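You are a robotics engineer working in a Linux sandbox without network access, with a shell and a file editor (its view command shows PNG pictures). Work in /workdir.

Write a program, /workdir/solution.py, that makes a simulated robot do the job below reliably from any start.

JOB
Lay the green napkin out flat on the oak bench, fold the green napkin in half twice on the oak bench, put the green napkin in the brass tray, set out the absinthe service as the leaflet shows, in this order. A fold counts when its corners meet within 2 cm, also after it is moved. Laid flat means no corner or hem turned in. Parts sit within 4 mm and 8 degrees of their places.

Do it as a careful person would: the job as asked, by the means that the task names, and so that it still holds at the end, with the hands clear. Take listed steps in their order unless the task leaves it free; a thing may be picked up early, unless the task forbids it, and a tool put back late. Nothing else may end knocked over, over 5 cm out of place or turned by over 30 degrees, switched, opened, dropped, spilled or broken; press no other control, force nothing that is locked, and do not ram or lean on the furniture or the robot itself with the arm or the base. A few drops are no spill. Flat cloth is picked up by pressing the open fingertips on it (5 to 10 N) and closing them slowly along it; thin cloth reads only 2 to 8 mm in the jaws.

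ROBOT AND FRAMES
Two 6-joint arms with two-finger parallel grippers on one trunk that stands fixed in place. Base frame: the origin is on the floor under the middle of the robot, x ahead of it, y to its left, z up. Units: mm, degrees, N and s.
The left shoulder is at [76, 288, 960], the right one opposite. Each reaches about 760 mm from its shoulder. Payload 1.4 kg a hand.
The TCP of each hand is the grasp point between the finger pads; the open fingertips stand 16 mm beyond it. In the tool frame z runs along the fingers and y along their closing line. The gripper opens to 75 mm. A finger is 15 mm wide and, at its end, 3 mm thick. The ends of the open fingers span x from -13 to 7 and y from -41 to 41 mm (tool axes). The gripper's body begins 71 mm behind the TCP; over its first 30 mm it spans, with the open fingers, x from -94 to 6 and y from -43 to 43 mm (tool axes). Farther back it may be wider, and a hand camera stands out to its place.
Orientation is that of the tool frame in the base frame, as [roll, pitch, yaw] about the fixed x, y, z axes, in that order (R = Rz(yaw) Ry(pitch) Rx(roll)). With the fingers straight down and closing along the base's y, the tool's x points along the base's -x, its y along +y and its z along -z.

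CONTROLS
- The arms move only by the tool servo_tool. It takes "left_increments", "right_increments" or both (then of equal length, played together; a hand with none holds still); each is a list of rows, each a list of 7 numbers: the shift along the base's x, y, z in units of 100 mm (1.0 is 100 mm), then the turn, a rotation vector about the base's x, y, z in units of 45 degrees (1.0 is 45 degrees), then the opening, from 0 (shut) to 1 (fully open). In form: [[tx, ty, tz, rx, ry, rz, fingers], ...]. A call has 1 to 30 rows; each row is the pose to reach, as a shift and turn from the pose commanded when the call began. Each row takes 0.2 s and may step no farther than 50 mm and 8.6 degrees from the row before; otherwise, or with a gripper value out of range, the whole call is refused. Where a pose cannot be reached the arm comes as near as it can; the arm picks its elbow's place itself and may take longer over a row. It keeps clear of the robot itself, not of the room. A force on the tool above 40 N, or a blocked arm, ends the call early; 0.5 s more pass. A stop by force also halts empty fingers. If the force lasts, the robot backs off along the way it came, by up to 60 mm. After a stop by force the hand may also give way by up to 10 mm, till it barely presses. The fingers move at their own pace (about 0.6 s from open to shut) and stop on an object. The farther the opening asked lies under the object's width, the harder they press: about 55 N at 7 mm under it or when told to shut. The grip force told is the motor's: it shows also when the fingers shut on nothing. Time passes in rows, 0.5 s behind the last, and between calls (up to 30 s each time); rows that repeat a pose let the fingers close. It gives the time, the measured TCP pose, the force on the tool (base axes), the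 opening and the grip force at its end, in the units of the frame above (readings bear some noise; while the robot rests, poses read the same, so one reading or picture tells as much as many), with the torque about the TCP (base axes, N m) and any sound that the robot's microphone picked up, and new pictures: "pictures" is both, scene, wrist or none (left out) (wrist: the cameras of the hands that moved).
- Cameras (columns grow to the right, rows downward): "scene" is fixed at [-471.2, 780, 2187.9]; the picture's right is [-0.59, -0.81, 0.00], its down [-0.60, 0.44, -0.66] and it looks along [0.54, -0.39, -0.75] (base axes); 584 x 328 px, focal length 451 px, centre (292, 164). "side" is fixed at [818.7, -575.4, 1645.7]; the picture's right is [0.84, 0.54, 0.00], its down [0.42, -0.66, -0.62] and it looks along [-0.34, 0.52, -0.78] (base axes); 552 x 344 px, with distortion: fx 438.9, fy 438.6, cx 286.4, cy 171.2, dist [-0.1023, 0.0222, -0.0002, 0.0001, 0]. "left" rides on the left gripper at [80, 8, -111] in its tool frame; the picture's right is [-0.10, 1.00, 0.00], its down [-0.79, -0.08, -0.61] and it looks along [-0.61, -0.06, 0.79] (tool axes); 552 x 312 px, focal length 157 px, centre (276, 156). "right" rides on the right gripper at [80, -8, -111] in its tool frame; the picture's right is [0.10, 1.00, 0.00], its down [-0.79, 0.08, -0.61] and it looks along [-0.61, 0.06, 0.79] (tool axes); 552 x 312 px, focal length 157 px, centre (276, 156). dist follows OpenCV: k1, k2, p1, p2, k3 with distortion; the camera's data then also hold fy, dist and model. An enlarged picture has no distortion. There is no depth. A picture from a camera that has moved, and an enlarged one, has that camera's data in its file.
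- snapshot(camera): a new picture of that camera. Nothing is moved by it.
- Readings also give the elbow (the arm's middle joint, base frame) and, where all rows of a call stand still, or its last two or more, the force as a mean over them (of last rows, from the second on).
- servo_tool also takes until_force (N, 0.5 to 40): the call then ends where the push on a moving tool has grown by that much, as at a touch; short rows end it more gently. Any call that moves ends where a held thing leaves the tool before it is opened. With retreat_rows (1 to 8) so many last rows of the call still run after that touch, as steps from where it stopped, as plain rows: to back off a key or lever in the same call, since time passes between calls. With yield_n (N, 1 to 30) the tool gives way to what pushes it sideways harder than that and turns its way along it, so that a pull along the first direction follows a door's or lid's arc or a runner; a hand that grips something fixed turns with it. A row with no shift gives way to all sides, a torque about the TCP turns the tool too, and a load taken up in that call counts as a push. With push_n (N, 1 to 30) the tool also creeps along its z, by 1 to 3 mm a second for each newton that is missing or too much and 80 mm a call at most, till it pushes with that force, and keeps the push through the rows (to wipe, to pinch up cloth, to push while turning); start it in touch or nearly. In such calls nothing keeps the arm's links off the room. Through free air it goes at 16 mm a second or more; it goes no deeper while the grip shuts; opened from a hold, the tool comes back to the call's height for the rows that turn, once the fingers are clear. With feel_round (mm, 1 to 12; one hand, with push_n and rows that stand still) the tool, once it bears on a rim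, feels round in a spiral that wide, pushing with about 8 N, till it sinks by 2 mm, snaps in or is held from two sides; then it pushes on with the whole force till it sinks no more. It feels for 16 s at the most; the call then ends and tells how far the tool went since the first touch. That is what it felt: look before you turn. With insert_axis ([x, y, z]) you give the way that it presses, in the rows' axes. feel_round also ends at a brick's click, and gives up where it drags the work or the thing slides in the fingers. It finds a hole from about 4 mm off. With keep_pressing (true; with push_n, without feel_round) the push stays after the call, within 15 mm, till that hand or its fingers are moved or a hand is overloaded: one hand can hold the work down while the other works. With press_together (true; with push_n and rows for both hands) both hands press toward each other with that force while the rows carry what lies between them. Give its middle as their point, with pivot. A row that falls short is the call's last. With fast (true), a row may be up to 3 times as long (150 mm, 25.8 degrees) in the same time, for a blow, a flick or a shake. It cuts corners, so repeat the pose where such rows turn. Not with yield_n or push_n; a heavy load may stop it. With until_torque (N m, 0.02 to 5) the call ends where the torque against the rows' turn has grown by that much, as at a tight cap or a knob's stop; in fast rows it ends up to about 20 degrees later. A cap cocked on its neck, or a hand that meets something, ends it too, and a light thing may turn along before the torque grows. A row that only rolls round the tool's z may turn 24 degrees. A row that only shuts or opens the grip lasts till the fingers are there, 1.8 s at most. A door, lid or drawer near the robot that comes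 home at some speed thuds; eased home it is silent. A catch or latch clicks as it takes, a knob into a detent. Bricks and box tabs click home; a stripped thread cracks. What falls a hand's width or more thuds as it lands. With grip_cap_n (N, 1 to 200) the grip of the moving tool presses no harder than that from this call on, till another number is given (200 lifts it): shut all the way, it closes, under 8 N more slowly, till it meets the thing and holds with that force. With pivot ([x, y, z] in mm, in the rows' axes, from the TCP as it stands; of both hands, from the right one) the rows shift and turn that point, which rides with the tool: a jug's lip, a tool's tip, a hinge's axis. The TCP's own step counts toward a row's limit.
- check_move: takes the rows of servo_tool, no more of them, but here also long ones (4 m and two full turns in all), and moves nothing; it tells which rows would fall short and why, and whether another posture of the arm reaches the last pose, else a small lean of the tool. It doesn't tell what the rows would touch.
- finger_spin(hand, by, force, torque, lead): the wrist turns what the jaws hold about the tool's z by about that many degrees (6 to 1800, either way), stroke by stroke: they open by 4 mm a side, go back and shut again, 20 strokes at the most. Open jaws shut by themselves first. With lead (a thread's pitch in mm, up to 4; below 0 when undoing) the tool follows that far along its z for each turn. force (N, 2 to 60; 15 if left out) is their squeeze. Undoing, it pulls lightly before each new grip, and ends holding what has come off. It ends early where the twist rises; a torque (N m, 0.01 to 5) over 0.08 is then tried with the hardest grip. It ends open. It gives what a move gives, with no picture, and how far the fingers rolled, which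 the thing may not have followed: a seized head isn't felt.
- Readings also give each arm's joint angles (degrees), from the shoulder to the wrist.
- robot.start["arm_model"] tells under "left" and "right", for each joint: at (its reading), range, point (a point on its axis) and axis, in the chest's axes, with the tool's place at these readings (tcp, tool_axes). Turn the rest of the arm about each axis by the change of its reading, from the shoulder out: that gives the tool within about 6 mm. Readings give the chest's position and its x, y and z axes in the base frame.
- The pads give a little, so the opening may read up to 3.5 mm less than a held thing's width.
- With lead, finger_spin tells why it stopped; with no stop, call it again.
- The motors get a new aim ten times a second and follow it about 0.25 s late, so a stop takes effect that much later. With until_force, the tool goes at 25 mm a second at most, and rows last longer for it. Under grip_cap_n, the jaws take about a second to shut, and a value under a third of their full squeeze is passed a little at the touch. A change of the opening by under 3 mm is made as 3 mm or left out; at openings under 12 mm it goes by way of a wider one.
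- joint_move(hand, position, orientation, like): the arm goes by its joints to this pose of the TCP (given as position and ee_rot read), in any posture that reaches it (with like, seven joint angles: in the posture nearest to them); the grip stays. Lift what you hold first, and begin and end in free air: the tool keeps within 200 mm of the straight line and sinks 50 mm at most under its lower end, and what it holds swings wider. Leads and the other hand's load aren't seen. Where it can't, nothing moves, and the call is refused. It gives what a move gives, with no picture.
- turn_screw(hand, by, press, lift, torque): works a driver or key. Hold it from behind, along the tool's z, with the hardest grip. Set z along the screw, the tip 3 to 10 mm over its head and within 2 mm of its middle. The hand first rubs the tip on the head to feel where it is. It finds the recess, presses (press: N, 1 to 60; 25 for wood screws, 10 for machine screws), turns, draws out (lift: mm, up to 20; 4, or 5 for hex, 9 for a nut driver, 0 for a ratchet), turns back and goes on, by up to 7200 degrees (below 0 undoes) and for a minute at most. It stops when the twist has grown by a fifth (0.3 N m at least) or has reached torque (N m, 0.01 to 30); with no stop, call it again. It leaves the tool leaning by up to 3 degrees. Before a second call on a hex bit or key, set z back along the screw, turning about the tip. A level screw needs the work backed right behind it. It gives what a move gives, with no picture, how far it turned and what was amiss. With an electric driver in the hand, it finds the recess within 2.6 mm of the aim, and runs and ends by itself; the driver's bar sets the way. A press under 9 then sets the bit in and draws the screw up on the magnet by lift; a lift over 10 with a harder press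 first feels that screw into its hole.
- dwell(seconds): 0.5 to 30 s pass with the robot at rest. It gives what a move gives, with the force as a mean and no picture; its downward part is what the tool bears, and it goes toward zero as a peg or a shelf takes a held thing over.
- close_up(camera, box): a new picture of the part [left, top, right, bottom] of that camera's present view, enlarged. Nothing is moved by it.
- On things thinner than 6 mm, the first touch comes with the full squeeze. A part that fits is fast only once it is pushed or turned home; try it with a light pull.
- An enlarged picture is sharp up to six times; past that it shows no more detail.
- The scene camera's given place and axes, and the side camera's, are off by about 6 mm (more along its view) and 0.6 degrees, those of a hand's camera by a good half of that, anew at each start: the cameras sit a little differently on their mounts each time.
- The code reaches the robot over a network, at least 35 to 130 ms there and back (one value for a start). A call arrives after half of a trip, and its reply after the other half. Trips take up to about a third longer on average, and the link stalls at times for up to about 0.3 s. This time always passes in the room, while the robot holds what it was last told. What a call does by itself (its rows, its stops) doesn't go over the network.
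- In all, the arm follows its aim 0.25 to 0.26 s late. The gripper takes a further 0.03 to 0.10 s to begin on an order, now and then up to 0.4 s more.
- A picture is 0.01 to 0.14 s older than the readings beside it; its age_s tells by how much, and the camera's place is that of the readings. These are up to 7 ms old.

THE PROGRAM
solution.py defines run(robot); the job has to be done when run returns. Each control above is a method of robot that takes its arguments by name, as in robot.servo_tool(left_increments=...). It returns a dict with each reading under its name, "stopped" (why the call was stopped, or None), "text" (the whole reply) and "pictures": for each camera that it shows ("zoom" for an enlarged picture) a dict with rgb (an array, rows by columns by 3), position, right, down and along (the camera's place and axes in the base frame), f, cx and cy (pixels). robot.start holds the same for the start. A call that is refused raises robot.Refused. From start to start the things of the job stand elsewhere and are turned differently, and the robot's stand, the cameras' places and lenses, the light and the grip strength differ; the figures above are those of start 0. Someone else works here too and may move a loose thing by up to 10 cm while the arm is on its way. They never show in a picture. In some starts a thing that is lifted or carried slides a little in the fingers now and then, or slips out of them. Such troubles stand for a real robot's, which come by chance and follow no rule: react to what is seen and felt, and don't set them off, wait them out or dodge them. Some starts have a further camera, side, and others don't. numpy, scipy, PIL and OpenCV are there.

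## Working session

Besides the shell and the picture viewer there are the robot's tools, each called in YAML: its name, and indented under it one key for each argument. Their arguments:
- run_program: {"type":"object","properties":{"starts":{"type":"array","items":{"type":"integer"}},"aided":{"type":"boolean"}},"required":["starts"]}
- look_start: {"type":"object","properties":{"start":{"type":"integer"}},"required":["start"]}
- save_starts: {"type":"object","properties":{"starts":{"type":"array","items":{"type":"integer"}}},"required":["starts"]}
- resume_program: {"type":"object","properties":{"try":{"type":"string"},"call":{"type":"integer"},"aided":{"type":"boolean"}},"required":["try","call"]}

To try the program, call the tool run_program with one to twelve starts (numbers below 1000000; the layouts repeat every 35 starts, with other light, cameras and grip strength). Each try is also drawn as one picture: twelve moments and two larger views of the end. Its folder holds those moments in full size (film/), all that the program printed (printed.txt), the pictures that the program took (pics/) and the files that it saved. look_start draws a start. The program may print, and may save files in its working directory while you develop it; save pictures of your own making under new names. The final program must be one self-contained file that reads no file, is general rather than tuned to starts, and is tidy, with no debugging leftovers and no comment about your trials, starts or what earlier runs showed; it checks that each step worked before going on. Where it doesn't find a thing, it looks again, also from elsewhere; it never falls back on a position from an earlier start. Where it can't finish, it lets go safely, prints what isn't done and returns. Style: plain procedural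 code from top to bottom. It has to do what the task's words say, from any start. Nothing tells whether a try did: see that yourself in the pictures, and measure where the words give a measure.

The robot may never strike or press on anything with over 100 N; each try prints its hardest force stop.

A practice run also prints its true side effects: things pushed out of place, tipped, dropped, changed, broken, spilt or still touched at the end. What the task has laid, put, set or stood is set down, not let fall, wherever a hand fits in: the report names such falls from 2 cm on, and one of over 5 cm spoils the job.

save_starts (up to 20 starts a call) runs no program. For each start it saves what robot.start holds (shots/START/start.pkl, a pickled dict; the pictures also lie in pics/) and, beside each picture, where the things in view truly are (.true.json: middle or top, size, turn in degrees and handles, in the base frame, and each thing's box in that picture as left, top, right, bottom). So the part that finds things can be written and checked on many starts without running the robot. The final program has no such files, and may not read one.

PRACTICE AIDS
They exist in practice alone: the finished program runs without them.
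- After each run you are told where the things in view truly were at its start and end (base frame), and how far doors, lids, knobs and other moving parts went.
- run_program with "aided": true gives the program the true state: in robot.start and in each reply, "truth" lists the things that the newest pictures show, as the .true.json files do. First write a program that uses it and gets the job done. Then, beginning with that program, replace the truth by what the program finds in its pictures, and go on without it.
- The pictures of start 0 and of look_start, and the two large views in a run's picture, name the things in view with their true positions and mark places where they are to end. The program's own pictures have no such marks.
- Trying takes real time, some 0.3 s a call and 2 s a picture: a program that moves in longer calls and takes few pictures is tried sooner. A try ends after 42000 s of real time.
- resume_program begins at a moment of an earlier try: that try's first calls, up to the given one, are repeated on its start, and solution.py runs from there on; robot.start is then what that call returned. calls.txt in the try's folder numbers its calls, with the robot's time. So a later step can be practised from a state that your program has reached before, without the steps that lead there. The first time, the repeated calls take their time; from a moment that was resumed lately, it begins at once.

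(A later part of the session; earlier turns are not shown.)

```bash
cd /workdir/dev; cat src/35_fold.py
```

```text
# ---------------------------------------------------------------- folding

def crease_ends(corners, inside):
    """The spots for both hands, a little inside the middles of the napkin's left and right hems."""
    middles = (corners + np.roll(corners, 1, 0)) / 2
    first = np.argmax(middles[:, 1])
    way = unit(middles[first] - middles[first - 2])
    return {"left": middles[first] - inside * way, "right": middles[first - 2] + inside * way}


def hem_distances(hand, spot, across):
    """How far this hand's camera shows the far hem, the near hem and its own side's hem to be from a spot at the crease's end."""
    view, inward, asides = look(hand), -SIDE[hand] * across, np.arange(40, 130, 4)
    ends = [edge_distance(view, spot, way * np.cross(across, Z), -way * SIDE[hand] * asides, 100, 240) for way in (1, -1)]
    log('   hems', hand, np.round(ends, 1))  #dev
    return *ends, edge_distance(view, spot, -inward, np.r_[-asides, asides], -25, 50)


def take_crease(corners):
    """Pinches the flat napkin at both ends of its middle line. Returns how much cloth hangs from each hand, or None if they have no hold."""
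    inside = 16
    spots = crease_ends(corners, inside)
    across = unit(spots["left"] - spots["right"])
    ahead = np.cross(across, Z)
    axes = {hand: min((pointing(heading(across), lean) for lean in range(-30, 31, 6)),
                      key=lambda axes: strain(hand, at_height(spot + 8 * SIDE[hand] * across, BENCH + 12), axes, alone=True) + 100 * (1 + axes[2, 2]))
            for hand, spot in spots.items()}
    travel({hand: (at_height(spots[hand], BENCH + 85), axes[hand]) for hand in SIDE}, grip=50)
    t0 = nap('before')  #dev
    for hand, side in SIDE.items():
        far, near, edge = hem_distances(hand, spots[hand], across)
        if np.isnan(far + near + edge):
            return None
        spots[hand] = spots[hand] + (far - near) / 2 * ahead + (edge - inside) * side * across
    astray = list(SIDE)
    for last in (False, False, True):
        set_down({hand: (touching(spots[hand], axes[hand], 50), axes[hand]) for hand in astray}, 4, 2.5)
        errors = {hand: np.nan_to_num(np.subtract(*hem_distances(hand, fingertips(hand), across)[:2])) / 2 for hand in astray}
        say('set', [int(2 * e) for e in errors.values()], end=' ')  #dev
        astray = [hand for hand, error in errors.items() if abs(error) > 2.7]
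        if last or not astray:
            break
        spots.update({hand: fingertips(hand) + errors[hand] * ahead for hand in astray})
        ease_off(astray, 12)
    work_fingers({hand: 0 * Z for hand in SIDE}, 15)
    hems = {hand: np.nan_to_num(hem_distances(hand, fingertips(hand), across)[:2], nan=168) for hand in SIDE}
    log('   moved', ((nap('rucked') - t0) @ ahead).round()); say('ruck', [int(a - b) for a, b in hems.values()], end='; ')  #dev
    if max(abs(far - near) for far, near in hems.values()) > 19:
        work_fingers({hand: 0 * Z for hand in SIDE}, 50)
        ease_off(SIDE, 20)
        return None
    grip_ruck(SIDE)
    log('   moved', ((nap('pinched') - t0) @ ahead).round(), [ARM[h]['opening'] for h in SIDE]); mark('pinched')  #dev
    return {hand: hems[hand].mean() - 7 for hand in SIDE} if all(map(holds, SIDE)) else None


def trailing(crease, tilt):
    """Tool axes that close across a crease of this heading, their tips tilted towards its right."""
    return turn(-tilt * along(crease)) @ pointing(crease)


def lay_over(hanging):
    """The first fold: lifts the napkin by its middle line and lays both halves down together, their hems to the far side."""
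    hang, half = np.mean(list(hanging.values())), span() / 2
    end = np.array([486 - hang, JOB["lane"] + 15, BENCH + 16])
    lifted = {hand: (at_height(ARM[hand]["aim"][0], BENCH + 49 + hang), ARM[hand]["aim"][1]) for hand in SIDE}
    steps = (hang + 100, hang + 21, 0), (hang + 86, hang + 4, 0), (hang - 14, hang - 36, 10), (15, 20, 30), (0, 12, 30)
    carry([lifted] + [{hand: (end + (ahead, side * half, height), trailing(90, tilt)) for hand, side in SIDE.items()} for ahead, height, tilt in steps], 20)


def leave_crease(hand):
    shift({hand: 6 * Z}, grip=46, free=False)
    shift({hand: 35 * Z - 40 * X}, 12, free=False)
    raise_by([hand], 80)


def mismatch(middle):
    """By what angle round the middle the upper corners are short of the lower ones, and how much farther out they are; None if they can't be told apart."""
    shape = outline(inspect("right", square_round(middle + (190, -160, 0), 100), 2, 20, 290))
    if shape is None:
        return None
    upper, lower = (at_height(farthest(shape[0], way) - middle, 0) for way in (-12, -74))
    say('mis', round(heading(upper) - heading(lower), 1), round(length(upper) - length(lower)), end='; '); log('   tips', (upper + middle)[:2], (lower + middle)[:2]); show('left', 'roll'); nap('rolling')  #dev
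    return (heading(upper) - heading(lower), length(upper) - length(lower)) if 12 < length(upper - lower) < 130 else None


def roll_over(hanging):
    """The second fold: the left hand swings its end of the crease low round the middle, till the corners that trail after it meet the others.

    Tells whether the hand kept its hold.
    """
    start, end = ARM["left"]["aim"][0], ARM["right"]["aim"][0]
    middle = (start + end) / 2 + (np.mean(list(hanging.values())) - 164) * X
    first, angle, radius = heading(start - middle), 165, length(end - middle) + 8

    def stop(angle, height, radius):
        return {"left": (middle + np.sqrt(radius ** 2 - height ** 2) * along(first - angle) + height * Z, trailing(90 - angle, np.interp(angle, [0, 45], [30, -35])))}

    stops = [stop(now, np.interp(now, [0, 25, 135, angle], [0, 40, 40, 16]), np.interp(now, [0, angle], [length(start - middle), radius]))
             for now in np.linspace(0, angle, 17)[1:]]
    carry(stops[:6], 15)
    leave_crease("right")
    stand_back("right")
    carry(stops[6:], 15)
    mark('rolling')  #dev
    short = 183 - angle
    for left, height in ((8, 12), (0, 6)):
        short, out = mismatch(middle) or (short, 0)
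        change = np.clip(-1.2 * out, -18, 18) * (abs(out) > 3)
        carry([stop(angle + share * (short - left), height + up, radius + share ** 0.3 * change) for share, up in ((0.5, 8 + abs(change)), (1, 0))], 8)
        angle, radius, short = angle + short - left, radius + change, left
    mismatch(middle)  #dev
    held = holds("left")
    show('left', 'rolled'); mark('rolled')  #dev
    leave_crease("left")
    return held


def is_quarter(shape):
    """Tells whether this outline is that of the napkin folded twice with its corners together."""
    corners = bounding_corners(shape)
    sides, short = length(corners - np.roll(corners, 1, 0))[:2], cdist(corners, shape[0]).min(1)
    log('   quarter?', sides.round(), short.round(), round(area(shape[0]) / sides.prod(), 3)); say('box', sides.astype(int), int(short.max()), end='; ')  #dev
    return sides.min() > NAPKIN / 2 - 9 and sides.max() < NAPKIN / 2 + 18 and short.max() < 18


def fold_twice(shape):
    """Folds the flat napkin in half twice. Returns its outline then."""
    hanging = take_crease(four_corners(shape))
    if hanging:
        lay_over(hanging)
        t = spy('strip'); say('strip', length(t - np.roll(t, 1, 0)).astype(int), end='; '); JOB['hanging'] = hanging; mark('strip')  #dev
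    if hanging and all(map(holds, SIDE)) and roll_over(hanging):
        say('fold', spread(spy('quarter', (400, JOB['lane'] - 60, 750), 180)), end='; '); mark('quarter')  #dev
        return find_napkin(np.array([402, JOB["lane"] - 78, BENCH]), 130)
    set_fingers(list(SIDE), 60)
    raise_by(SIDE, 60)
    return find_napkin(np.array([420, JOB["lane"], BENCH]), 220)


def fold_napkin(heap):
    """Lays the napkin, which lies round there, out flat and folds it, anew if its corners do not meet. Returns its outline."""
    shape, first = find_napkin(heap, 160), None
    for _ in range(4):
        if _ and area(shape[0]) < 0.56 * NAPKIN ** 2 and not JOB.get('refold'): return shape  #dev
        shape = spread_napkin(shape, first)
        JOB['shape'] = shape; mark('flat'); say('FLAT', end='; ')  #dev
        shape = fold_twice(shape)
        if is_quarter(shape):
            return shape
        first = napkin_ends(shape)[1] if area(shape[0]) < 0.56 * NAPKIN ** 2 else None
    raise Unfinished("the napkin's corners do not meet")


# ---------------------------------------------------------------- the tray

def see_tray(near):
    """The tray's middle and heading, seen by the left hand from over this place, or from elsewhere."""
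    for middle, half in ((near, 190), (near, 280), (np.array([400, 420, BENCH]), 330)):
        middle, yaw, score = find_tray(inspect("left", square_round(middle, half), 2, 18, 2.1 * half))
        log('   tray', middle.round(), yaw, round(score, 2))  #dev
        if score > 0.3:
            return middle, yaw
    raise Unfinished("the tray is not to be seen")


def rim_posts(middle, yaw):
    edge = np.linspace(-1, 1, 8)
    return [(*(middle + 120 * (i * along(yaw) + j * along(yaw + 90)))[:2], 8, TRAY_RIM) for i in edge for j in edge if max(abs(i), abs(j)) == 1]


def slide_tray(goal):
    """Draws the tray along the bench to the goal, with the shut fingers hooked behind its wall."""
    for margin in (20, 20, 25, 30, 40, None):
        middle, yaw = JOB["tray"]
        way = (goal - middle) * [1, 1, 0]
        if length(way) < (margin or 45):
            return
        if not margin:
            raise Unfinished("the tray does not slide")
        normal = along(yaw + 90 * round((heading(way) - yaw) / 90))
        wall = at_height(middle, 765) + 113 * normal + np.cross(Z, normal) * np.clip(113 * np.cross(normal, way)[2] / (normal @ way), -90, 90)
        axes = min((pointing(heading(normal) + spin, lean) for spin in (90, -90) for lean in (0, -12, 12, -24, 24)),
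                   key=lambda axes: sum(strain("left", spot, axes) for spot in (wall, wall + way)) + 100 * (1 + axes[2, 2]))
        travel({"left": (wall - 13 * normal + 90 * Z, axes)}, grip=0)
        raise_by(["left"], -90, 20)
        move("left", wall + way + 9 * unit(way), step=12, free=False)
        show('left', 'slid')  #dev
        shift({"left": 8 * Z - 12 * unit(way)}, 10, free=False)
        raise_by(["left"], 90)
        JOB["tray"] = see_tray(goal)


def parking_place(middle, yaw):
    """Where the tray is out of the lane and clear of the other things."""
    y = max(middle[1], JOB["lane"] + 228 + 120 * abs(along(yaw)).sum())
    posts = np.array(JOB["posts"])
    for x in np.arange(max(middle[0], JOB["front"] + 170), max(JOB["front"] + 110, 320), -10):
        if (cdist(np.array(rim_posts(np.array([x, y, 0]), yaw))[:, :2], posts[:, :2]) - posts[:, 2]).min() > 15:
            break
    return np.array([x, y, TRAY_RIM])


def take_closed_corner(tip, inward):
    """Pins the folded napkin inside its closed corner with one finger and sweeps the corner up against it with the other."""
    width = 44
    spot = tip + (30 - width / 2) * along(inward)
    axes = turn(4 * along(inward - 90)) @ stances({"left": (spot, [inward], JOB["tray"][0], -20)})[0]["left"]
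    pose = touching(spot, axes, 0) + 2 * Z, axes
    travel({"left": (pose[0] + 80 * Z, axes)}, grip=width)
    set_down({"left": pose}, 4, 3)
    work_fingers({"left": (width - 15) / 2 * along(inward)}, 15)
    grip_ruck(["left"])
    return holds("left")


def trailed(path, bearing):
    """The headings that the towed napkin's diagonal takes at the points of this path."""
    bearings = []
    for step in np.diff(path, axis=0):
        bearing += np.degrees(np.sin(np.radians(heading(step) - bearing)) * length(step) / 125)
        bearings.append(bearing)
    return np.array(bearings)


def tow(bearing, middle, yaw):
    """Draws the folded napkin, low and by the corner that the left hand holds, over the rim and square into the tray."""
    place, axes = ARM["left"]["aim"]
    arrival = 105 + wrap(yaw + 45 - 105, 90)
    start, end = at_height(place, 0), at_height(middle, 0) + 103 * along(arrival)
    shares = np.linspace(0, 1, 25)[:, None]
    paths = [(1 - shares) ** 2 * start + 2 * shares * (1 - shares) * (end - 0.5 * length(end - start) * along(arrival + lead)) + shares ** 2 * end
             for lead in range(-60, 61, 2)]
    path = min(paths, key=lambda path: abs(trailed(path, bearing)[-1] - arrival))
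    heights = np.interp(np.arange(1, 25), [0, 3, 20, 24], [16, 45, 45, 18])
    log('   tow', arrival, trailed(path, bearing)[::4].round(), path[::4, :2].round().tolist())  #dev
    carry([{"left": (at_height(point, BENCH + 16 + height), turn((now - bearing) * Z) @ axes)}
           for point, height, now in zip(path[1:], heights, trailed(path, bearing))][2::3], 14)
    return arrival


def tuck_in(corners, middle, yaw):
    """Presses the shut fingers on that corner of the folded napkin which lies farthest out of the tray, and draws it in."""
    sides = along(np.array([yaw, yaw + 90]))
    offsets = (corners - middle) @ sides.T
    offset = offsets[abs(offsets).max(1).argmax()]
    spot = next(spot for spot in np.linspace(offset, offsets.mean(0), 20)[4:] if abs(spot).max() < 95)
    spot, way = at_height(middle, BENCH) + spot @ sides, (np.sign(offset) * NAPKIN / 4 - offset) @ sides
    axes = dragging("left", [spot, spot + way])[0]
    travel({"left": (touching(spot, axes, 0) + 70 * Z, axes)}, grip=0)
    raise_by(["left"], -58, 15, free=False)
    raise_by(["left"], -6, push=-3 * Z, free=False)
    shift({"left": 0.85 * way}, 7, free=False)
    ease_off(["left"], 70)


def put_in_tray(shape):
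    """Takes the folded napkin into the tray and sees that it lies inside it."""
    bearing = 135
    stand_back("right")
    for _ in range(5):
        JOB["tray"] = middle, yaw = see_tray(JOB["tray"][0])
        corners = four_corners(shape)
        near, reach = corners.mean(0), abs((shape[0] - middle) @ along(np.array([yaw, yaw + 90])).T).max()
        log('   in tray?', round(reach)); is_quarter(shape) if _ else None  #dev
        if reach < TRAY[0] / 2:
            return
        if length(near - middle) < 75:
            tuck_in(corners, middle, yaw)
        else:
            tip = corners[np.argmax(corners @ along(bearing))]
            bearing = heading(tip - near)
            if take_closed_corner(tip, bearing + 180):
                mark('took')  #dev
                bearing = tow(bearing, middle, yaw)
            set_fingers("left", 40)
            shift({"left": 25 * Z + 10 * along(bearing)}, 12, free=False)
            raise_by(["left"], 90)
            near = fingertips("left") - 110 * along(bearing)
        say('tow', spread(spy('tray', middle, 180)), end='; '); mark('towed')  #dev
        shape = outline(inspect("left", square_round(near, 170), 2, 20, 380)) or find_napkin(np.array([400, JOB["lane"] + 100, BENCH]), 260)
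    raise Unfinished("the napkin is not wholly in the tray")
```

```bash
cd /workdir/dev; cat src/15_plan.py; cat src/00_head.py
```

```text
# ---------------------------------------------------------------- finding ways

def strain(hand, place, axes, alone=False, posts=None, berth=83):
    """What it costs to hold this pose: nothing in an easy posture with room all round."""
    poses = {hand: (place, axes)} if alone else {hand: (place, axes), other_hand(hand): ARM[other_hand(hand)]["aim"]}
    return 3 * max(0, 54 - joints(hand, place, axes)[2]) + 20 * max(0, 5 - leeway(hand, place, axes)) + 4 * max(0, 5 - clearance(poses, posts, berth))


def resting(hand):
    """A pose out of the other arm's way."""
    return np.array([330.0, 330 * SIDE[hand], 1010]), pointing(0, 14)


def reaching(hand, place, yaw):
    """Downward tool axes that close across `yaw` as far as the wrist turns, leant out just enough for an easy posture."""
    out = heading(place - SHOULDER[hand])
    for lean in range(0, 85, 2):
        axes = pointing(out + np.clip(wrap(yaw - out), -108, 108), lean, out)
        q = joints(hand, place, axes)
        if q[2] > 55 + max(0, 20 - lean) / 2 and q[3] < 80:
            break
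    return axes


def easiest(wishes, start):
    """Poses at the wished places, turned away from the wished axes only as far as reach and room demand, and their cost."""
    def poses(spins):
        return {hand: (place, turn(spin) @ axes) for (hand, (place, axes)), spin in zip(wishes.items(), spins.reshape(-1, 3))}

    def faults(spins):
        both = {**{hand: ARM[hand]["aim"] for hand in SIDE}, **poses(spins)}
        q = np.array([joints(hand, *both[hand]) - ARM[hand]["offset"] for hand in wishes])
        tight = np.maximum(0, np.maximum(RANGE[:, 0] + [6, 6, 34, 6, 6, 6] - q, q - RANGE[:, 1] + 6))
        return np.r_[(spins.reshape(-1, 3) / [14, 14, 7]).ravel(), tight.ravel(), max(0, 16 - clearance(both)) / 1.5]

    def solve(first):
        spins = np.concatenate([turn_of(first[hand] @ axes.T) for hand, (_, axes) in wishes.items()])
        return least_squares(faults, spins + 0.01, x_scale=10, ftol=0.002, max_nfev=25)

    fit = solve({hand: start[hand][1] for hand in wishes})
    if fit.cost > 300:
        fit = min(fit, solve({hand: reaching(hand, wishes[hand][0], yaw_of(hand, start[hand])) for hand in wishes}), key=lambda fit: fit.cost)
    return poses(fit.x), fit.cost


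def yaw_of(hand, pose=None):
    q = joints(hand, *(pose or ARM[hand]["aim"]))
    return -SIDE[hand] * (q[0] - q[5])


def raised(hand, pose, height):
    place = at_height(pose[0], max(height, pose[0][2]))
    return place, pose[1] if strain(hand, place, pose[1], alone=True) < 30 else reaching(hand, place, yaw_of(hand, pose))


def arc(hand, start, end, shares):
    """Poses on the joint-wise way between two poses, the tool kept as high as the lower of them."""
    first, last = joints(hand, *start), joints(hand, *end)
    places, axes = forward(hand, first + np.outer(shares, last - first))
    places[:, 2] = np.maximum(places[:, 2], min(start[0][2], end[0][2]))
    return list(zip(places, axes))


def swing(goals, grip=None, **options):
    """Takes the hands together, joint-wise, to their poses."""
    count = 1
    for hand, goal in goals.items():
        places, axes = map(np.array, zip(*arc(hand, ARM[hand]["aim"], goal, np.linspace(0, 1, 9))))
        count = max(count, 1 + int(8 * max(length(np.diff(places, axis=0)).max() / 42,
                                           length(turn_of(axes[1:] @ axes[:-1].transpose(0, 2, 1))).max() / 7.6)))
    return follow({hand: arc(hand, ARM[hand]["aim"], goal, np.arange(1, count + 1) / count) for hand, goal in goals.items()}, grip, **options)


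def room_on_way(legs):
    """The least clearance on a row of swings."""
    poses, room = {hand: ARM[hand]["aim"] for hand in SIDE}, np.inf
    for leg in legs:
        ways = [arc(hand, poses[hand], leg.get(hand, poses[hand]), np.linspace(0.08, 1, 12)) for hand in SIDE]
        room = min(room, *(clearance(dict(zip(SIDE, pair))) for pair in zip(*ways)))
        poses.update(leg)
    return room


def travel(goals, grip=None):
    """Takes the hands to their poses by the first of some ways that keeps clear of everything."""
    now = {hand: ARM[hand]["aim"] for hand in SIDE}
    enough = min(15, clearance(now) - 2, clearance({**now, **goals}) - 2)
    up, over = ({hand: raised(hand, poses[hand], 950) for hand in goals} for poses in (now, goals))
    ways = [[goals], [up, goals], [over, goals], [up, over, goals]]
    for hand in goals:
        ways += [[up, {hand: resting(hand)}, over, goals], [up, {hand: over[hand]}, over, goals]]
    ways.append([up, {hand: resting(hand) for hand in goals}, over, goals])
    best = None
    for legs in ways:
        room = room_on_way(legs)
        if best is None or room > best[0]:
            best = room, legs
        if room >= enough:
            break
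    log('   travel', len(best[1]), round(best[0]), round(enough)) if len(best[1]) > 1 or best[0] < 0 else None  #dev
    if best[0] < min(enough, 0) - 8:
        raise Unfinished("the arms have no clear way")
    for leg in best[1]:
        reply = swing(leg, grip)
    return reply


def glide(poses, step=35, **options):
    """Takes the hands together along straight lines to their poses."""
    count = max(len(line(ARM[hand]["aim"], pose, step)) for hand, pose in poses.items())
    return follow({hand: line(ARM[hand]["aim"], pose, step, count) for hand, pose in poses.items()}, **options)


def shift(ways, step=35, **options):
    return glide({hand: (ARM[hand]["aim"][0] + way, ARM[hand]["aim"][1]) for hand, way in ways.items()}, step, **options)


def raise_by(hands, height, step=35, **options):
    return shift({hand: height * Z for hand in hands}, step, **options)


def viewpoint(hand, target, bearing, slant, distance, alone=False, aheads=(0, 10)):
    """The easiest pose from which a hand's camera sees the target from that side, clear of its fingers, and its cost."""
    ray = -(np.sin(np.radians(slant)) * along(bearing) + np.cos(np.radians(slant)) * Z)
    base = turn(slant * along(bearing + 90)) @ pointing()
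    best = None
    for roll in range(0, 360, 20):
        for ahead in aheads:
            axes = turn(roll * ray) @ base @ turn(ahead * Y)
            pose = target - distance * ray - axes @ ARM[hand]["mount"][0], axes
            cost = strain(hand, *pose, alone) + length(joints(hand, *pose) - joints(hand, *ARM[hand]["aim"])) / 30
            if best is None or cost < best[1]:
                best = pose, cost
    return best


def stand_back(*hands, grip=FULL_OPENING):
    travel({hand: resting(hand) for hand in hands}, grip)


def inspect(hand, points, count=3, slant=25, distance=300, first=None):
    """Enlarged pictures of these points from sides that lie as far apart as the arm can reach."""
    target = (np.min(points, axis=0) + np.max(points, axis=0)) / 2
    home = heading(SHOULDER[hand] - target) if first is None else first
    options = {side: viewpoint(hand, target, home + side, slant, distance) for side in range(-100, 101, 25)}
    limit = max(30, sorted(cost for _, cost in options.values())[count - 1])
    sides = [side for side, (_, cost) in options.items() if cost <= limit]
    views = []
    for k in np.linspace(0, len(sides) - 1, count).round().astype(int) if count > 1 else [np.argmin(np.abs(sides))]:
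        travel({hand: options[sides[k]][0]}, FULL_OPENING)
        views.append(look(hand, points))
    return views


def square_round(middle, half):
    return np.array([at_height(middle, BENCH) + (x, y, 0) for x in (-half, half) for y in (-half, half)])
"""Spreads and folds the napkin, puts it in the tray and sets out the absinthe service.

Lengths are in mm, angles in degrees, places in the base frame.
"""
import cv2
import numpy as np
from scipy import ndimage
from scipy.optimize import least_squares
from scipy.spatial.distance import cdist
from scipy.spatial.transform import Rotation
from scipy.stats import theilslopes

X, Y, Z = STILL = np.eye(3)
BENCH = 735.0
ARM = {}
JOB = {}


class Unfinished(Exception):
    """A step that could not be brought to its end."""


# ---------------------------------------------------------------- geometry

def unit(v):
    v = np.asarray(v, float)
    return v / np.maximum(np.linalg.norm(v, axis=-1, keepdims=True), 1e-12)


def length(v):
    return np.linalg.norm(v, axis=-1)


def turn(vector):
    """The rotation matrix of a rotation vector in degrees."""
    return Rotation.from_rotvec(np.radians(vector)).as_matrix()


def turn_of(matrix):
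    return np.degrees(Rotation.from_matrix(matrix).as_rotvec())


def heading(v):
    return np.degrees(np.arctan2(v[1], v[0]))


def along(angle):
    angle = np.radians(angle)
    return np.stack([np.cos(angle), np.sin(angle), np.zeros_like(angle)], -1)


def wrap(angle, period=360):
    return (angle + period / 2) % period - period / 2


def at_height(point, z):
    return np.array([point[0], point[1], z], float)


def pointing(yaw=0.0, lean=0.0, lean_to=None):
    """Tool axes: fingers down and closing across `yaw`, their tips leant out towards `lean_to`."""
    axis = along((yaw if lean_to is None else lean_to) - 90)
    return turn(axis * lean) @ turn(Z * yaw) @ np.diag([-1.0, 1.0, -1.0])
```

```bash
cd /workdir/dev; cat src/45_find_parts.py src/50_parts.py
```

```text
# ---------------------------------------------------------------- keeping track of the parts

HIGH = 915.0

# For each part, in the leaflet's order: what it goes on, where its foot is then, and how deep it sinks in.
SEATS = {
    "glass": ("plank", (-78, 0, 8), 8),
    "carafe": ("plank", (-6, 0, 8), 8),
    "miniature": ("plank", (52, 0, 8), 8),
    "bowl": ("glass", (0, 0, 79.3), 11),
    "cube": ("bowl", (0, 0, 3), 0),
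    "stopper": ("carafe", (0, 0, 98.7), 13),
    "stirrer": ("socket", (0, 0, 2), 27),
}


def within(pose, place):
    """The pose of a thing that stands at this place of another."""
    return pose[0] + pose[1] @ place, pose[1]


def hold_of(name, pose):
    return within(pose, PARTS[name]["hold"] * Z)[0]


def seat_of(name):
    base, place, _ = SEATS[name]
    return within(JOB["things"][base], place)[0], JOB["things"]["plank"][1]


def box_round(points, margin):
    return np.stack(np.meshgrid(*np.transpose([np.min(points, 0) - margin, np.max(points, 0) + margin])), -1).reshape(-1, 3)


def note(name, pose):
    """Keeps in mind where a thing is, with all that is on it, and sets the posts that the arms keep clear of."""
    things = JOB["things"]
    things[name] = pose
    for fixture, (owner, place) in FIXTURES.items():
        if owner == name:
            note(fixture, within(pose, place))
    for part in JOB["seated"]:
        if SEATS[part][0] == name:
            note(part, seat_of(part))
    JOB["posts"] = list(JOB["others"])
    for name in things.keys() & {*SEATS, "plank", "socket"}:
        (radius, height), (foot, axes) = extent(name), things[name]
        ends = foot + np.array([-75 * X, 75 * X] if name == "plank" else [0 * Z, height * Z]) @ axes.T
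        JOB["posts"] += [(x, y, min(radius, 40) + 11, skin(name, things[name])[:, 2].max())
                         for x, y, _ in np.linspace(*ends, 1 + round(length((ends[1] - ends[0])[:2]) / 45))]


def behind(view, poses):
    """The view with these parts counted as standing in front."""
    covers = list(view["other"])
    for name, (foot, axes) in poses.items():
        radii, heights = np.transpose(PARTS[name].get("profile", [(11, 0), (11, 16)]))
        covers += [(*(foot + height * axes[:, 2]), 0.9 * np.interp(height, heights, radii)) for height in np.arange(radii[0], heights[-1], 6)]
    return {**{key: value for key, value in view.items() if key != "clear"}, "other": covers}


def refit_plank(views, reach):
    pose, parts = JOB["things"]["plank"], {name: JOB["things"][name] for name in JOB["seated"]}
    if parts:
        return fit_part("plank", pose, [behind(view, parts) for view in views], [X, Y], [Z], reach)
    return refit("plank", pose, views, reach, 0.4, False)


def look_round():
    """Pictures of the whole board from six places over it."""
    middle, views = JOB["things"]["board"][0], []
    for ahead, left, yaw in ((-70, 150, 20), (50, 170, 60), (10, -30, 95), (50, -110, 0), (-80, -110, -20), (-10, 90, -60)):
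        place = at_height(middle + (ahead, left, 0), 965)
        travel({"right": (place, reaching("right", place, yaw))}, FULL_OPENING)
        views.append(look("right"))
    return views


def take_stock(views=()):
    """Looks round and notes where the board and all the loose parts are. Returns the likely poses of each."""
    views = [*views, *look_round()]
    note("board", refit("board", JOB["things"]["board"], views, 3, 1.2, False)[0])
    middle = JOB["things"]["board"][0]
    found = {name: search(name, views, np.array([JOB["front"], middle[1] - 190, BENCH + 5]), middle + (280, 340, 140))
             for name in SEATS if name not in JOB["seated"]}
    (foot, axes), score = find_plank(views)
    found["plank"] = [((at_height(foot, JOB["things"]["plank"][0][2]) if JOB["seated"] else foot, axes), score)]
    for name, options in found.items():
        if options:
            note(name, options[0][0])
    log('stock', *[f"{n[:4]} {off(n, o[0][0])} {[round(float(s), 2) for _, s in o]}" for n, o in found.items() if o])  #dev
    return {name: [pose for pose, _ in options] for name, options in found.items()}


def room_for(points, apart=()):
    """How far these points are from the bench, the trunk and all things but the named ones."""
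    room = min(points[:, 2].min() - BENCH, (points[:, [0, 2]] - TRUNK).max(1).min())
    for name in JOB["things"].keys() - set(apart):
        local = (points - JOB["things"][name][0]) @ JOB["things"][name][1]
        room = min(room, np.maximum(-depth_in(PARTS[name], local), depth_in(HOLLOWS[name], local) if name in HOLLOWS else -np.inf).min())
    return room


def close_views(points, names):
    """Enlarged pictures of these points from two sides, from which no other things than the named ones stand before them."""
    target, views, bearings = (points.min(0) + points.max(0)) / 2, [], np.arange(0, 360, 30)
    for _ in range(2):
        options = []
        for bearing in bearings:
            pose, cost = viewpoint("right", target, bearing, 30, np.clip(1070 - target[2], 240, 310), aheads=[16])
            sight = target + np.outer(np.arange(0, 200, 10), along(bearing) / 2 + 0.87 * Z)
            cost += max(0, 12 - room_for(sight, [*names, "board", "plank"])) + 3 * max(0, 25 - (sight[:, [0, 2]] - TRUNK).max(1).min())
            options.append((cost + 4 * max(0, HIGH - pose[0][2]) + 3 * max(0, 55 - (pose[0][[0, 2]] - TRUNK).max()), bearing, pose))
        _, bearing, pose = min(options, key=lambda option: option[0])
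        travel({"right": pose}, FULL_OPENING)
        views.append(look("right", points))
        bearings = bearings[abs(wrap(bearings - bearing)) > 70]
    return views


def stirrer_in_tube(pose, views):
    """The stirrer's rod is hard to see: where it stands in a tube, its foot is taken to be at the foot of that."""
    head = hold_of("stirrer", pose)
    for tube in ("holder", "socket"):
        if length(head - hold_of("stirrer", JOB["things"][tube])) < 20:
            way = unit(head - refit(tube, JOB["things"][tube], views, 3, 0.4, False)[0][0])
            return head - PARTS["stirrer"]["hold"] * way, turn(np.degrees(np.cross(Z, way)))
    return pose


def examine(name, pose):
    """Looks closely at where a part is thought to be, and notes its pose. Tells whether it is there."""
    views = close_views(box_round(skin(name, pose), 12), [name])
    if name == "plank":
        found = [refit_plank(views, 4)]
    else:
        spot = within(pose, SPOTS[name][0] * Z)[0]
        found = search(name, views, spot - 30, spot + 30, 1, [pose])
    log('examine', name, *[f"{off(name, p)} {s:.2f}" for p, s in found])  #dev
    if not found or found[0][1] < (0.36 if name == "plank" else 0.39):
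        sketch(views, {name: p for p, s in found})  #dev
        return False
    note(name, stirrer_in_tube(found[0][0], views) if name == "stirrer" else found[0][0])
    sketch(views, {name: JOB['things'][name]})  #dev
    return True


def locate(name):
    """Makes sure where a part is; if it is not where it was last seen, looks for it all round."""
    if name in JOB["things"] and examine(name, JOB["things"][name]):
        return
    if not any(examine(name, pose) for pose in take_stock()[name]):
        raise Unfinished(f"the {name} is not to be seen")


# ---------------------------------------------------------------- planning the moves of parts

# How wide each part is in the jaws, how hard it is gripped and what it weighs.
GRIPS = {"glass": (57, 35, 1.0), "carafe": (26, 35, 1.0), "miniature": (16, 35, 0.5), "bowl": (56, 25, 0.4), "cube": (16, 9, 0),
         "stopper": (27, 35, 0.2), "stirrer": (12, 35, 0.1)}
PAD = np.array([-3.0, 0, 8])
FINGER = np.array([(x, y, z) for z, back, thick in ((16, -7, 3), (8, -14, 5), (0, -20, 7), (-10, -29, 10), (-20, -37, 14), (-32, -47, 18), (-45, -58, 23), (-58, -70, 27))
                   for x in np.linspace(back, 6, 2 - back // 9) for y in (0, thick / 2, thick)])


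def gape(name):
    """How wide the fingers open to take a part: less inside the bowl, more for one that lies."""
    pose = JOB["things"][name]
    spare = 10 if name == "cube" and pose[0][2] > PLANK_TOP + 40 else 26 if 45 < tilt_of(pose) < 135 else 16
    return min(FULL_OPENING, GRIPS[name][0] + spare)


def room_for_hand(pose, opening, apart):
    """How far the right hand is from the bench and from all things but the named ones."""
    place, axes = pose
    fingers = place + np.concatenate([(FINGER + min(opening, FULL_OPENING) / 2 * Y) * (1, side, 1) for side in (-1, 1)]) @ axes.T
    body = balls("right", place, axes)[np.r_[HAND_BALLS[:, 2] < -70, [True] * 5]]
    return min([room_for(fingers, apart)] + [(-depth_in(PARTS[name], (body[:, :3] - foot) @ turned) - body[:, 3]).min()
                                             for name, (foot, turned) in JOB["things"].items() if name not in apart])


def ways_to_hold(name, pose, lean, opening, top):
    """The tool's poses from which it can hold a part at this lean to its axis, coming straight down from this height, with their costs."""
    found = []
    for yaw in range(0, 360, 90 if name == "cube" else 10 if 45 < tilt_of(pose) < 135 else 15):
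        axes = pose[1] @ pointing(yaw, lean)
        place = hold_of(name, pose) - axes @ PAD
        place[0] += np.clip(215 - place[0], 0, max(0, (opening - GRIPS[name][0]) / 2 - 5)) * (abs(axes[0, 1]) > 0.9)
        if axes[2, 2] < -0.3 and abs(axes[2, 1]) < 0.45:
            cost = 150 * abs(axes[2, 1]) + 20 * (1 + axes[2, 2]) + max(strain("right", over(place, z), axes, True, [], 55) for z in (place[2], top))
            if cost < 200:
                room = min(room_for_hand((place + up * Z, axes), opening, [name]) for up in (4, 20, 45, 80))
                sight = np.linspace(place, place + 35 * Z + axes @ ARM["right"]["mount"][0], 20)
                found.append((cost + max(0, 9 - room) ** 2 + 3 * np.clip(8 - room_for(sight, [name]), 0, 20), (place, axes)))
    return found


def over(place, z):
    """The place at this height over another; beside the trunk, a little farther out."""
    return at_height(place, z) + max(0, 222 - place[0]) * ramp(z - place[2], 20, 60) * X


def refusal(pose, opening):
    """What it costs that the right hand comes down this near the trunk, where only the robot can tell what it allows."""
    if min(pose[0][0], within(pose, -150 * Z)[0][0]) > 285:
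        return 0
    order = ARM["right"]["order"]
    stops = [pose[0] + (60, 0, 90), over(pose[0], pose[0][2] + 60), pose[0] + 3 * X, pose[0] - 5 * X]
    stops = [joints("right", stop, pose[1]) - ARM["right"]["offset"] for stop in stops]
    (place, axes), (places, all_axes) = forward("right", order), forward("right", [(order + stops[0]) / 2, *stops])
    rows = np.c_[(places - place) / 100, turn_of(all_axes @ axes.T) / 45, np.full(5, opening / FULL_OPENING)]
    short = JOB["robot"].check_move(right_increments=rows.tolist())["text"].partition("fall short:")[2].partition("(")[0]
    return np.inf if "3" in short or "4" in short else 50 * ("5" in short)


def way_across(name, start, end, rise):
    """The lowest good way, as poses of the tool, on which a part is carried between two holds, and its cost."""
    held = (skin(name, JOB["things"][name]) - start[0]) @ start[1]
    ways = []
    for up in range(0, 141, 20):
        height = max(start[0][2] + 45, end[0][2] + rise) + up
        stops = [(over(start[0], height), start[1]), (over(end[0], height), end[1])]
        poses = [stops[0], *line(*stops, 20)]
        room = min(min(room_for(place + held @ axes.T, [name]), room_for_hand((place, axes), GRIPS[name][0], [name])) for place, axes in poses)
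        ways.append((stops, max(strain("right", *pose, True, [], 55) for pose in poses) + max(0, 15 - room) ** 2 + up / 20))
        if room > 15:
            break
    return min(ways, key=lambda way: way[1])


def plan_move(name, goal, rise):
    """The cost of the best move of a part to this pose, its hold and its way. The part comes down by `rise` at least."""
    pose, width = JOB["things"][name], GRIPS[name][0]
    pairs, plans = [], [(np.inf, None, None)]
    for lean in range(-170, 181, 10) if tilt_of(pose) + tilt_of(goal) > 45 else range(-30, 41, 10):
        starts = ways_to_hold(name, pose, lean, gape(name), HIGH)
        ends = ways_to_hold(name, goal, lean, width + 8, max(HIGH, hold_of(name, goal)[2] + rise)) if starts else []
        for start_cost, start in starts if ends else []:
            costs = [cost + length(turn_of(end[1] @ start[1].T)) / 20 for cost, end in ends]
            pairs.append((start_cost + min(costs) + abs(lean - 15) / 10, start, ends[np.argmin(costs)][1]))
    for cost, start, end in sorted(pairs, key=lambda pair: pair[0]):
        limit = min(400, *(plan[0] for plan in plans)) - 8
        if len(plans) > 14 or cost > limit:
            break
        cost += refusal(start, gape(name)) + refusal(end, gape(name))
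        if cost < limit:
            way, way_cost = way_across(name, start, end, rise)
            plans.append((cost + way_cost, start, way))
    return min(plans, key=lambda plan: plan[0])


def free_places(name):
    """A few places on the board, apart from each other, with the most room round them for this part."""
    foot, axes = JOB["things"]["board"]
    places = foot + level_grid((-75, -130), (105, 135), 10, PARTS["board"]["box"][2]).reshape(-1, 3) @ axes.T
    room = np.min([-depth_in(PARTS[other], (places + up * Z - where) @ turned) for other, (where, turned) in JOB["things"].items()
                   if other not in (name, "board") for up in (5, 20)], axis=0)
    worth, found = np.minimum(room, extent(name)[0] + 30) - abs(places[:, 0] - 370) / 20, []
    for _ in range(4):
        found.append(places[worth.argmax()])
        worth[length(places - found[-1]) < 70] = -np.inf
    return [place for place in found if room[length(places - place).argmin()] > extent(name)[0] + 6]


def squared(name, pose):
    """The same pose, told with the part's y level, and for the cube with its topmost face as its top. A slight tilt is left out."""
    middle, axes = within(pose, extent(name)[1] / 2 * Z)
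    if name == "cube":
        axes = max(axes @ Rotation.create_group("O").as_matrix(), key=lambda axes: axes[2, 2])
    if tilt_of((middle, axes)) < (7 if name != "stirrer" else 0.5):
        axes = turn(heading(axes[:, 0]) * Z)
        return (middle - 8 * Z if name == "cube" else hold_of(name, pose) - PARTS[name]["hold"] * Z), axes
    if name != "cube":
        axes = turn(heading(axes[:, 2]) * Z) @ turn(tilt_of(pose) * Y)
    return middle - extent(name)[1] / 2 * axes[:, 2], axes


def plan_parking(name):
    """A goal on the board, with the cost, hold and way of the move: upright, or else lying crosswise, as it can best be stood up."""
    places, tilt = free_places(name), tilt_of(JOB["things"][name])
    best = None, np.inf, None, None
    for axes in [STILL] + [turn(bearing * Z) @ turn(np.interp(tilt, (120, 170), (90, 112)) * Y) for bearing in (90, -90) if tilt > 45]:
        points = skin(name, (0 * Z, axes))
        for goal in ((place - at_height(points.mean(0), points[:, 2].min()), axes) for place in places):
            if best[1] > 35 + tilt_of(goal) and room_for(skin(name, goal), [name, "board"]) > 4:
                cost, hold, way = plan_move(name, goal, 40)
                best = min(best, (goal, cost + tilt_of(goal), hold, way), key=lambda plan: plan[1])
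    return best


# ---------------------------------------------------------------- handling the parts

def grips(name):
    return -6 < ARM["right"]["opening"] - GRIPS[name][0] < 4.5 and JOB["reply"]["right_gripper_force"] > 3


def convey(name, *stops, **options):
    """Takes the held part through these poses of the tool. Tells whether it is still in the hand."""
    for stop in stops:
        for _ in range(3):
            if not grips(name) or not move("right", stop, **options)["stopped"]:
                break
    return grips(name)


def open_and_rise():
    """Opens the fingers a little and goes straight up."""
    set_fingers("right", min(ARM["right"]["opening"] + 9, FULL_OPENING), grip_cap_n=200)
    show('right', 'open')  #dev
    raise_by(["right"], 22, 8, push=0 * Z, free=False)
    move("right", over(ARM["right"]["aim"][0], max(HIGH, ARM["right"]["aim"][0][2] + 1)))


def pick_up(name, hold):
    """Takes a part at this hold, if it is still seen there from just over it. Tells whether it is in the hand."""
    (place, axes), pose, (width, force, weight) = hold, JOB["things"][name], GRIPS[name]
    top = skin(name, pose)[:, 2].max() + 32
    travel({"right": (over(place, max(HIGH, top)), axes)}, gape(name))
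    move("right", over(place, top))
    settle("right", 2)
    view = look("right", box_round(skin(name, pose), 8))
    found, score = fit_part(name, pose, [view], [X, Y], [], 3) if seen(view, skin(name, pose)).mean() > 0.5 else (pose, 1)
    log('   seen', (found[0] - pose[0]).round(1), round(score, 2)); sketch([view], {name: found})  #dev
    if score < 0.22 or length(found[0] - pose[0]) > 9:
        return False
    note(name, found)
    place = place + found[0] - pose[0]
    move("right", over(place, top - 8), place + 20 * Z, place, step=10, free=False)
    if length(tool("right")[0] - place) > 6:
        return False
    set_fingers("right", width + 4, rest=1)
    set_fingers("right", 0, grip_cap_n=force, rest=5)
    show('right', 'shut')  #dev
    place, axes = tool("right")
    JOB["held"] = (found[0] - place) @ axes - (hold_of(name, found) - place) @ axes[:, 1] * Y, axes.T @ found[1]
    return convey(name, (over(place, place[2] + 35), axes), step=10, push=weight * Z, free=False)


def held_pose():
    """Where the part in the hand is."""
    place, axes = tool("right")
    return place + axes @ JOB["held"][0], axes @ JOB["held"][1]


def presenting(name, goal, up):
    """The tool's pose at which the held part is so far over this pose, turned no more than need be."""
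    axes = ARM["right"]["aim"][1]
    axes = turn(np.degrees(np.cross(axes @ JOB["held"][1][:, 2], goal[1][:, 2]))) @ axes
    if name == "cube":
        axes = turn(wrap(heading(goal[1][:, 0]) - heading(axes @ JOB["held"][1][:, 0]), 90) * Z) @ axes
    return goal[0] + up * Z - axes @ JOB["held"][0], axes


def see_held(name, goal, up):
    """Comes down to so far over the goal, and looks on the way, against two backgrounds, how the part lies in the fingers."""
    views = []
    for height in (up + 20, up):
        if not convey(name, presenting(name, goal, height), step=20):
            return False
        views.append(look("right", box_round(skin(name, held_pose()), 8)))
    views[0].update(place=views[1]["place"], axes=views[1]["axes"], tool=views[1]["tool"])
    place, axes = tool("right")
    ray, closing = unit(place - views[1]["place"]), axes[:, 1]
    shifts = [unit(np.cross(Z, closing))] if name == "cube" else [ray, np.cross(ray, closing), closing / 3]
    if name == "stirrer":
        pose, score = fit_part(name, held_pose(), views, shifts, [np.cross(closing, Z)], 2, 0.3, 0.03)
        angles = np.arange(-12, 12, 0.15)
        feet, turned = changed(name, pose, np.outer(angles, np.r_[0 * Z, closing]))
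        best = np.argmax(edge_scorer("tip", pose, views, 0.3)(feet, turned) - 0.02 * np.log1p(angles ** 2))
        pose = feet[best], turned[best]
    else:
        pose, score = fit_part(name, held_pose(), views, shifts, [closing] * (name != "cube"), 2.5, 0.3, 0.02)
    log('   held', ((pose[0] - place) @ axes - JOB['held'][0]).round(1), round(score, 2), off(name, pose)); sketch(views[1:], {name: pose})  #dev
    JOB["held"] = (pose[0] - place) @ axes, axes.T @ pose[1]
    return True


def see_base(name):
    """Looks past the held part at what it is to go on, and notes its pose. Tells whether it is still there."""
    base = SEATS[name][0]
    pose, seat = JOB["things"][base], seat_of(name)[0]
    points = skin(base, pose)
    in_front = {name: held_pose(), **{part: JOB["things"][part] for part in JOB["seated"] if base == "plank"}}
    view = behind(look("right", box_round(points[length(points - seat) < 85], 6)), in_front)
    found, score = fit_part(base, pose, [view], [X, Y], [Z] * (base == "plank"), 2.5, 0.3, 0.01)
    log('   base', (within(found, SEATS[name][1])[0] - seat).round(1), round(score, 2), off(base, found)); sketch([view], {base: found})  #dev
    if score > 0.25:
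        note(base, found)
    return score > 0.25


def hover(name, goal, up):
    """Brings the foot of the held part right over this pose, from above."""
    for _ in range(5):
        move("right", presenting(name, goal, up + 14), presenting(name, goal, up), step=8)
        miss = held_pose()[0] - goal[0] - up * Z
        log('   hover', miss.round(1), round(tilt_of(held_pose()), 1))  #dev
        if length(miss[:2]) < (0.8 if SEATS[name][0] == "plank" else 1.3):
            break
        move("right", presenting(name, goal, up + 8))
        settle("right", 1.0, 2)


def release(name):
    """Lets go of the part that stands on something."""
    note(name, held_pose())
    move("right", tool("right"), push=0 * Z, free=False)
    open_and_rise()


def set_part_down(name, goal):
    """Sets the held part down on a level place. Tells whether it got there."""
    if see_held(name, goal, 20) and convey(name, presenting(name, goal, 8), presenting(name, goal, -2), step=5, free=False):
        release(name)
        return True
    return False


def press_home(name, goal):
    """Lowers the held part into its seat, and pushes it on if it may be sticking part of the way in. Returns its miss."""
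    sink = SEATS[name][2]
    if sink:
        convey(name, presenting(name, goal, -2.5), step=3, free=False)
    height = held_pose()[0][2] - goal[0][2]
    if height < sink - 1 if name == "stopper" else 2.5 < height < sink - 2.5:
        for force in (8, 16, 27, 3):
            convey(name, presenting(name, goal, held_pose()[0][2] - goal[0][2]), push=-force * Z, free=False, rest=5)
        log('   press', round(height, 1), (held_pose()[0] - goal[0]).round(1))  #dev
    return held_pose()[0] - goal[0]


def insert(name):
    """Sets the held part into its seat. If it keeps catching on the rim, it is aimed a little to each side in turn."""
    sink = SEATS[name][2]
    for aside in [0 * Z, 0 * Z, *1.7 * along(np.array([0, 120, 240, 60, 180, 300]))]:
        if not (see_held(name, seat_of(name), sink + 16) and see_base(name)):
            return False
        goal = seat_of(name)[0] + aside, seat_of(name)[1]
        hover(name, goal, sink + 5 if sink else 3)
        peek(name, 'hover')  #dev
        miss = press_home(name, goal)
        log('   down', miss.round(1), JOB['reply']['right_force']); peek(name, 'down')  #dev
        if not grips(name):
            return False
        if miss[2] < (max(2.5, sink / 3) if sink else 7) and length(miss[:2]) < 4 + sink / 6:
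            release(name)
            return True
        convey(name, tool("right"), push=GRIPS[name][2] * Z, free=False)
        convey(name, tool("right")[0] + 15 * Z, free=False)
    return False


def is_seated(name):
    """Looks at a part and what it stands on, and tells whether it is at its seat."""
    seat = seat_of(name)
    points = skin(name, seat) if name != "cube" else skin("bowl", JOB["things"]["bowl"])
    views = close_views(box_round(points, 18), [name, SEATS[name][0]])
    if name == "cube":
        note("bowl", refit("bowl", JOB["things"]["bowl"], views, 2, 0.4, False)[0])
        seat = seat_of(name)
    pose, score = fit_part(name, seat, views, STILL, STILL[2:] if name == "cube" else STILL[:2], 3, 0.4, 0.005)
    miss = hold_of(name, pose) - hold_of(name, seat)
    skew = length(turn_of(pose[1] @ seat[1].T)) * (name != "stirrer")
    log('seated?', name, miss.round(1), round(skew, 1), round(score, 2)); sketch(views, {name: pose}); peek(name, 'end', False)  #dev
    return score > 0.25 and skew < 6 and abs(miss[2]) < (8 if name == "stopper" else 5) and length(miss[:2]) < {"stirrer": 7.2, "cube": 3.1}.get(name, 5)


def park(name):
    """Takes a part to a free place on the board, upright if it can be. Tells whether it got there."""
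    goal, cost, hold, way = plan_parking(name)
    log('== park', name, round(min(cost, 999)), *([goal[0].round(), round(tilt_of(goal)), desc('right', *hold), desc('right', *way[1])] if hold else []))  #dev
    if cost > 300:
        raise Unfinished(f"there is no way to take the {name}")
    if pick_up(name, hold) and convey(name, *way, step=28) and set_part_down(name, goal):
        return True
    open_and_rise()
    return False


def take_to_seat(name):
    """Takes a part to its seat, or back if it won't go in, or first to a place from where it can. Tells whether it went in."""
    start = JOB["things"][name]
    cost, hold, way = plan_move(name, seat_of(name), SEATS[name][2] + 36)
    log('== plan', name, round(min(cost, 999)), *([desc('right', *hold), desc('right', *way[1]), round(way[1][0][2])] if hold else []))  #dev
    if cost > 300 or name != "stirrer" and start[0][2] < PLANK_TOP + 40 and (cost > 150 or tilt_of(start) > 30):
        park(name)
        return False
    if pick_up(name, hold) and convey(name, *way, step=28) and insert(name):
        return True
    if not (convey(name, *way[::-1], step=28) and set_part_down(name, start)):
        open_and_rise()
    return False


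def set_out(name):
    """Puts a part at its seat."""
    for attempt in range(7):
        if attempt or not JOB["seated"]:
            locate("plank")
        locate(name)
        foot, axes = squared(name, JOB["things"][name])
        near = length(foot - seat_of(name)[0]) < 12
        note(name, (at_height(foot, seat_of(name)[0][2]) if near and name == "cube" else foot, axes))
        if near and is_seated(name) or take_to_seat(name) and is_seated(name):
            JOB["seated"].append(name)
            note(name, seat_of(name))
            return
    raise Unfinished(f"the {name} did not go into its seat")


def clear_bench():
    """Puts the parts that lie beside the board, where the napkin is to be spread, on the board."""
    foot, axes = JOB["things"]["board"]
    for name in SEATS:
        for _ in range(4):
            if name in JOB["things"] and name not in ("glass", "carafe") and ((skin(name, JOB["things"][name]) - foot) @ axes)[:, 0].min() > -130:
                break
            locate(name)
            note(name, squared(name, JOB["things"][name]))
            if ((skin(name, JOB["things"][name]) - foot) @ axes)[:, 0].min() > -140:
                break
            park(name)
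```

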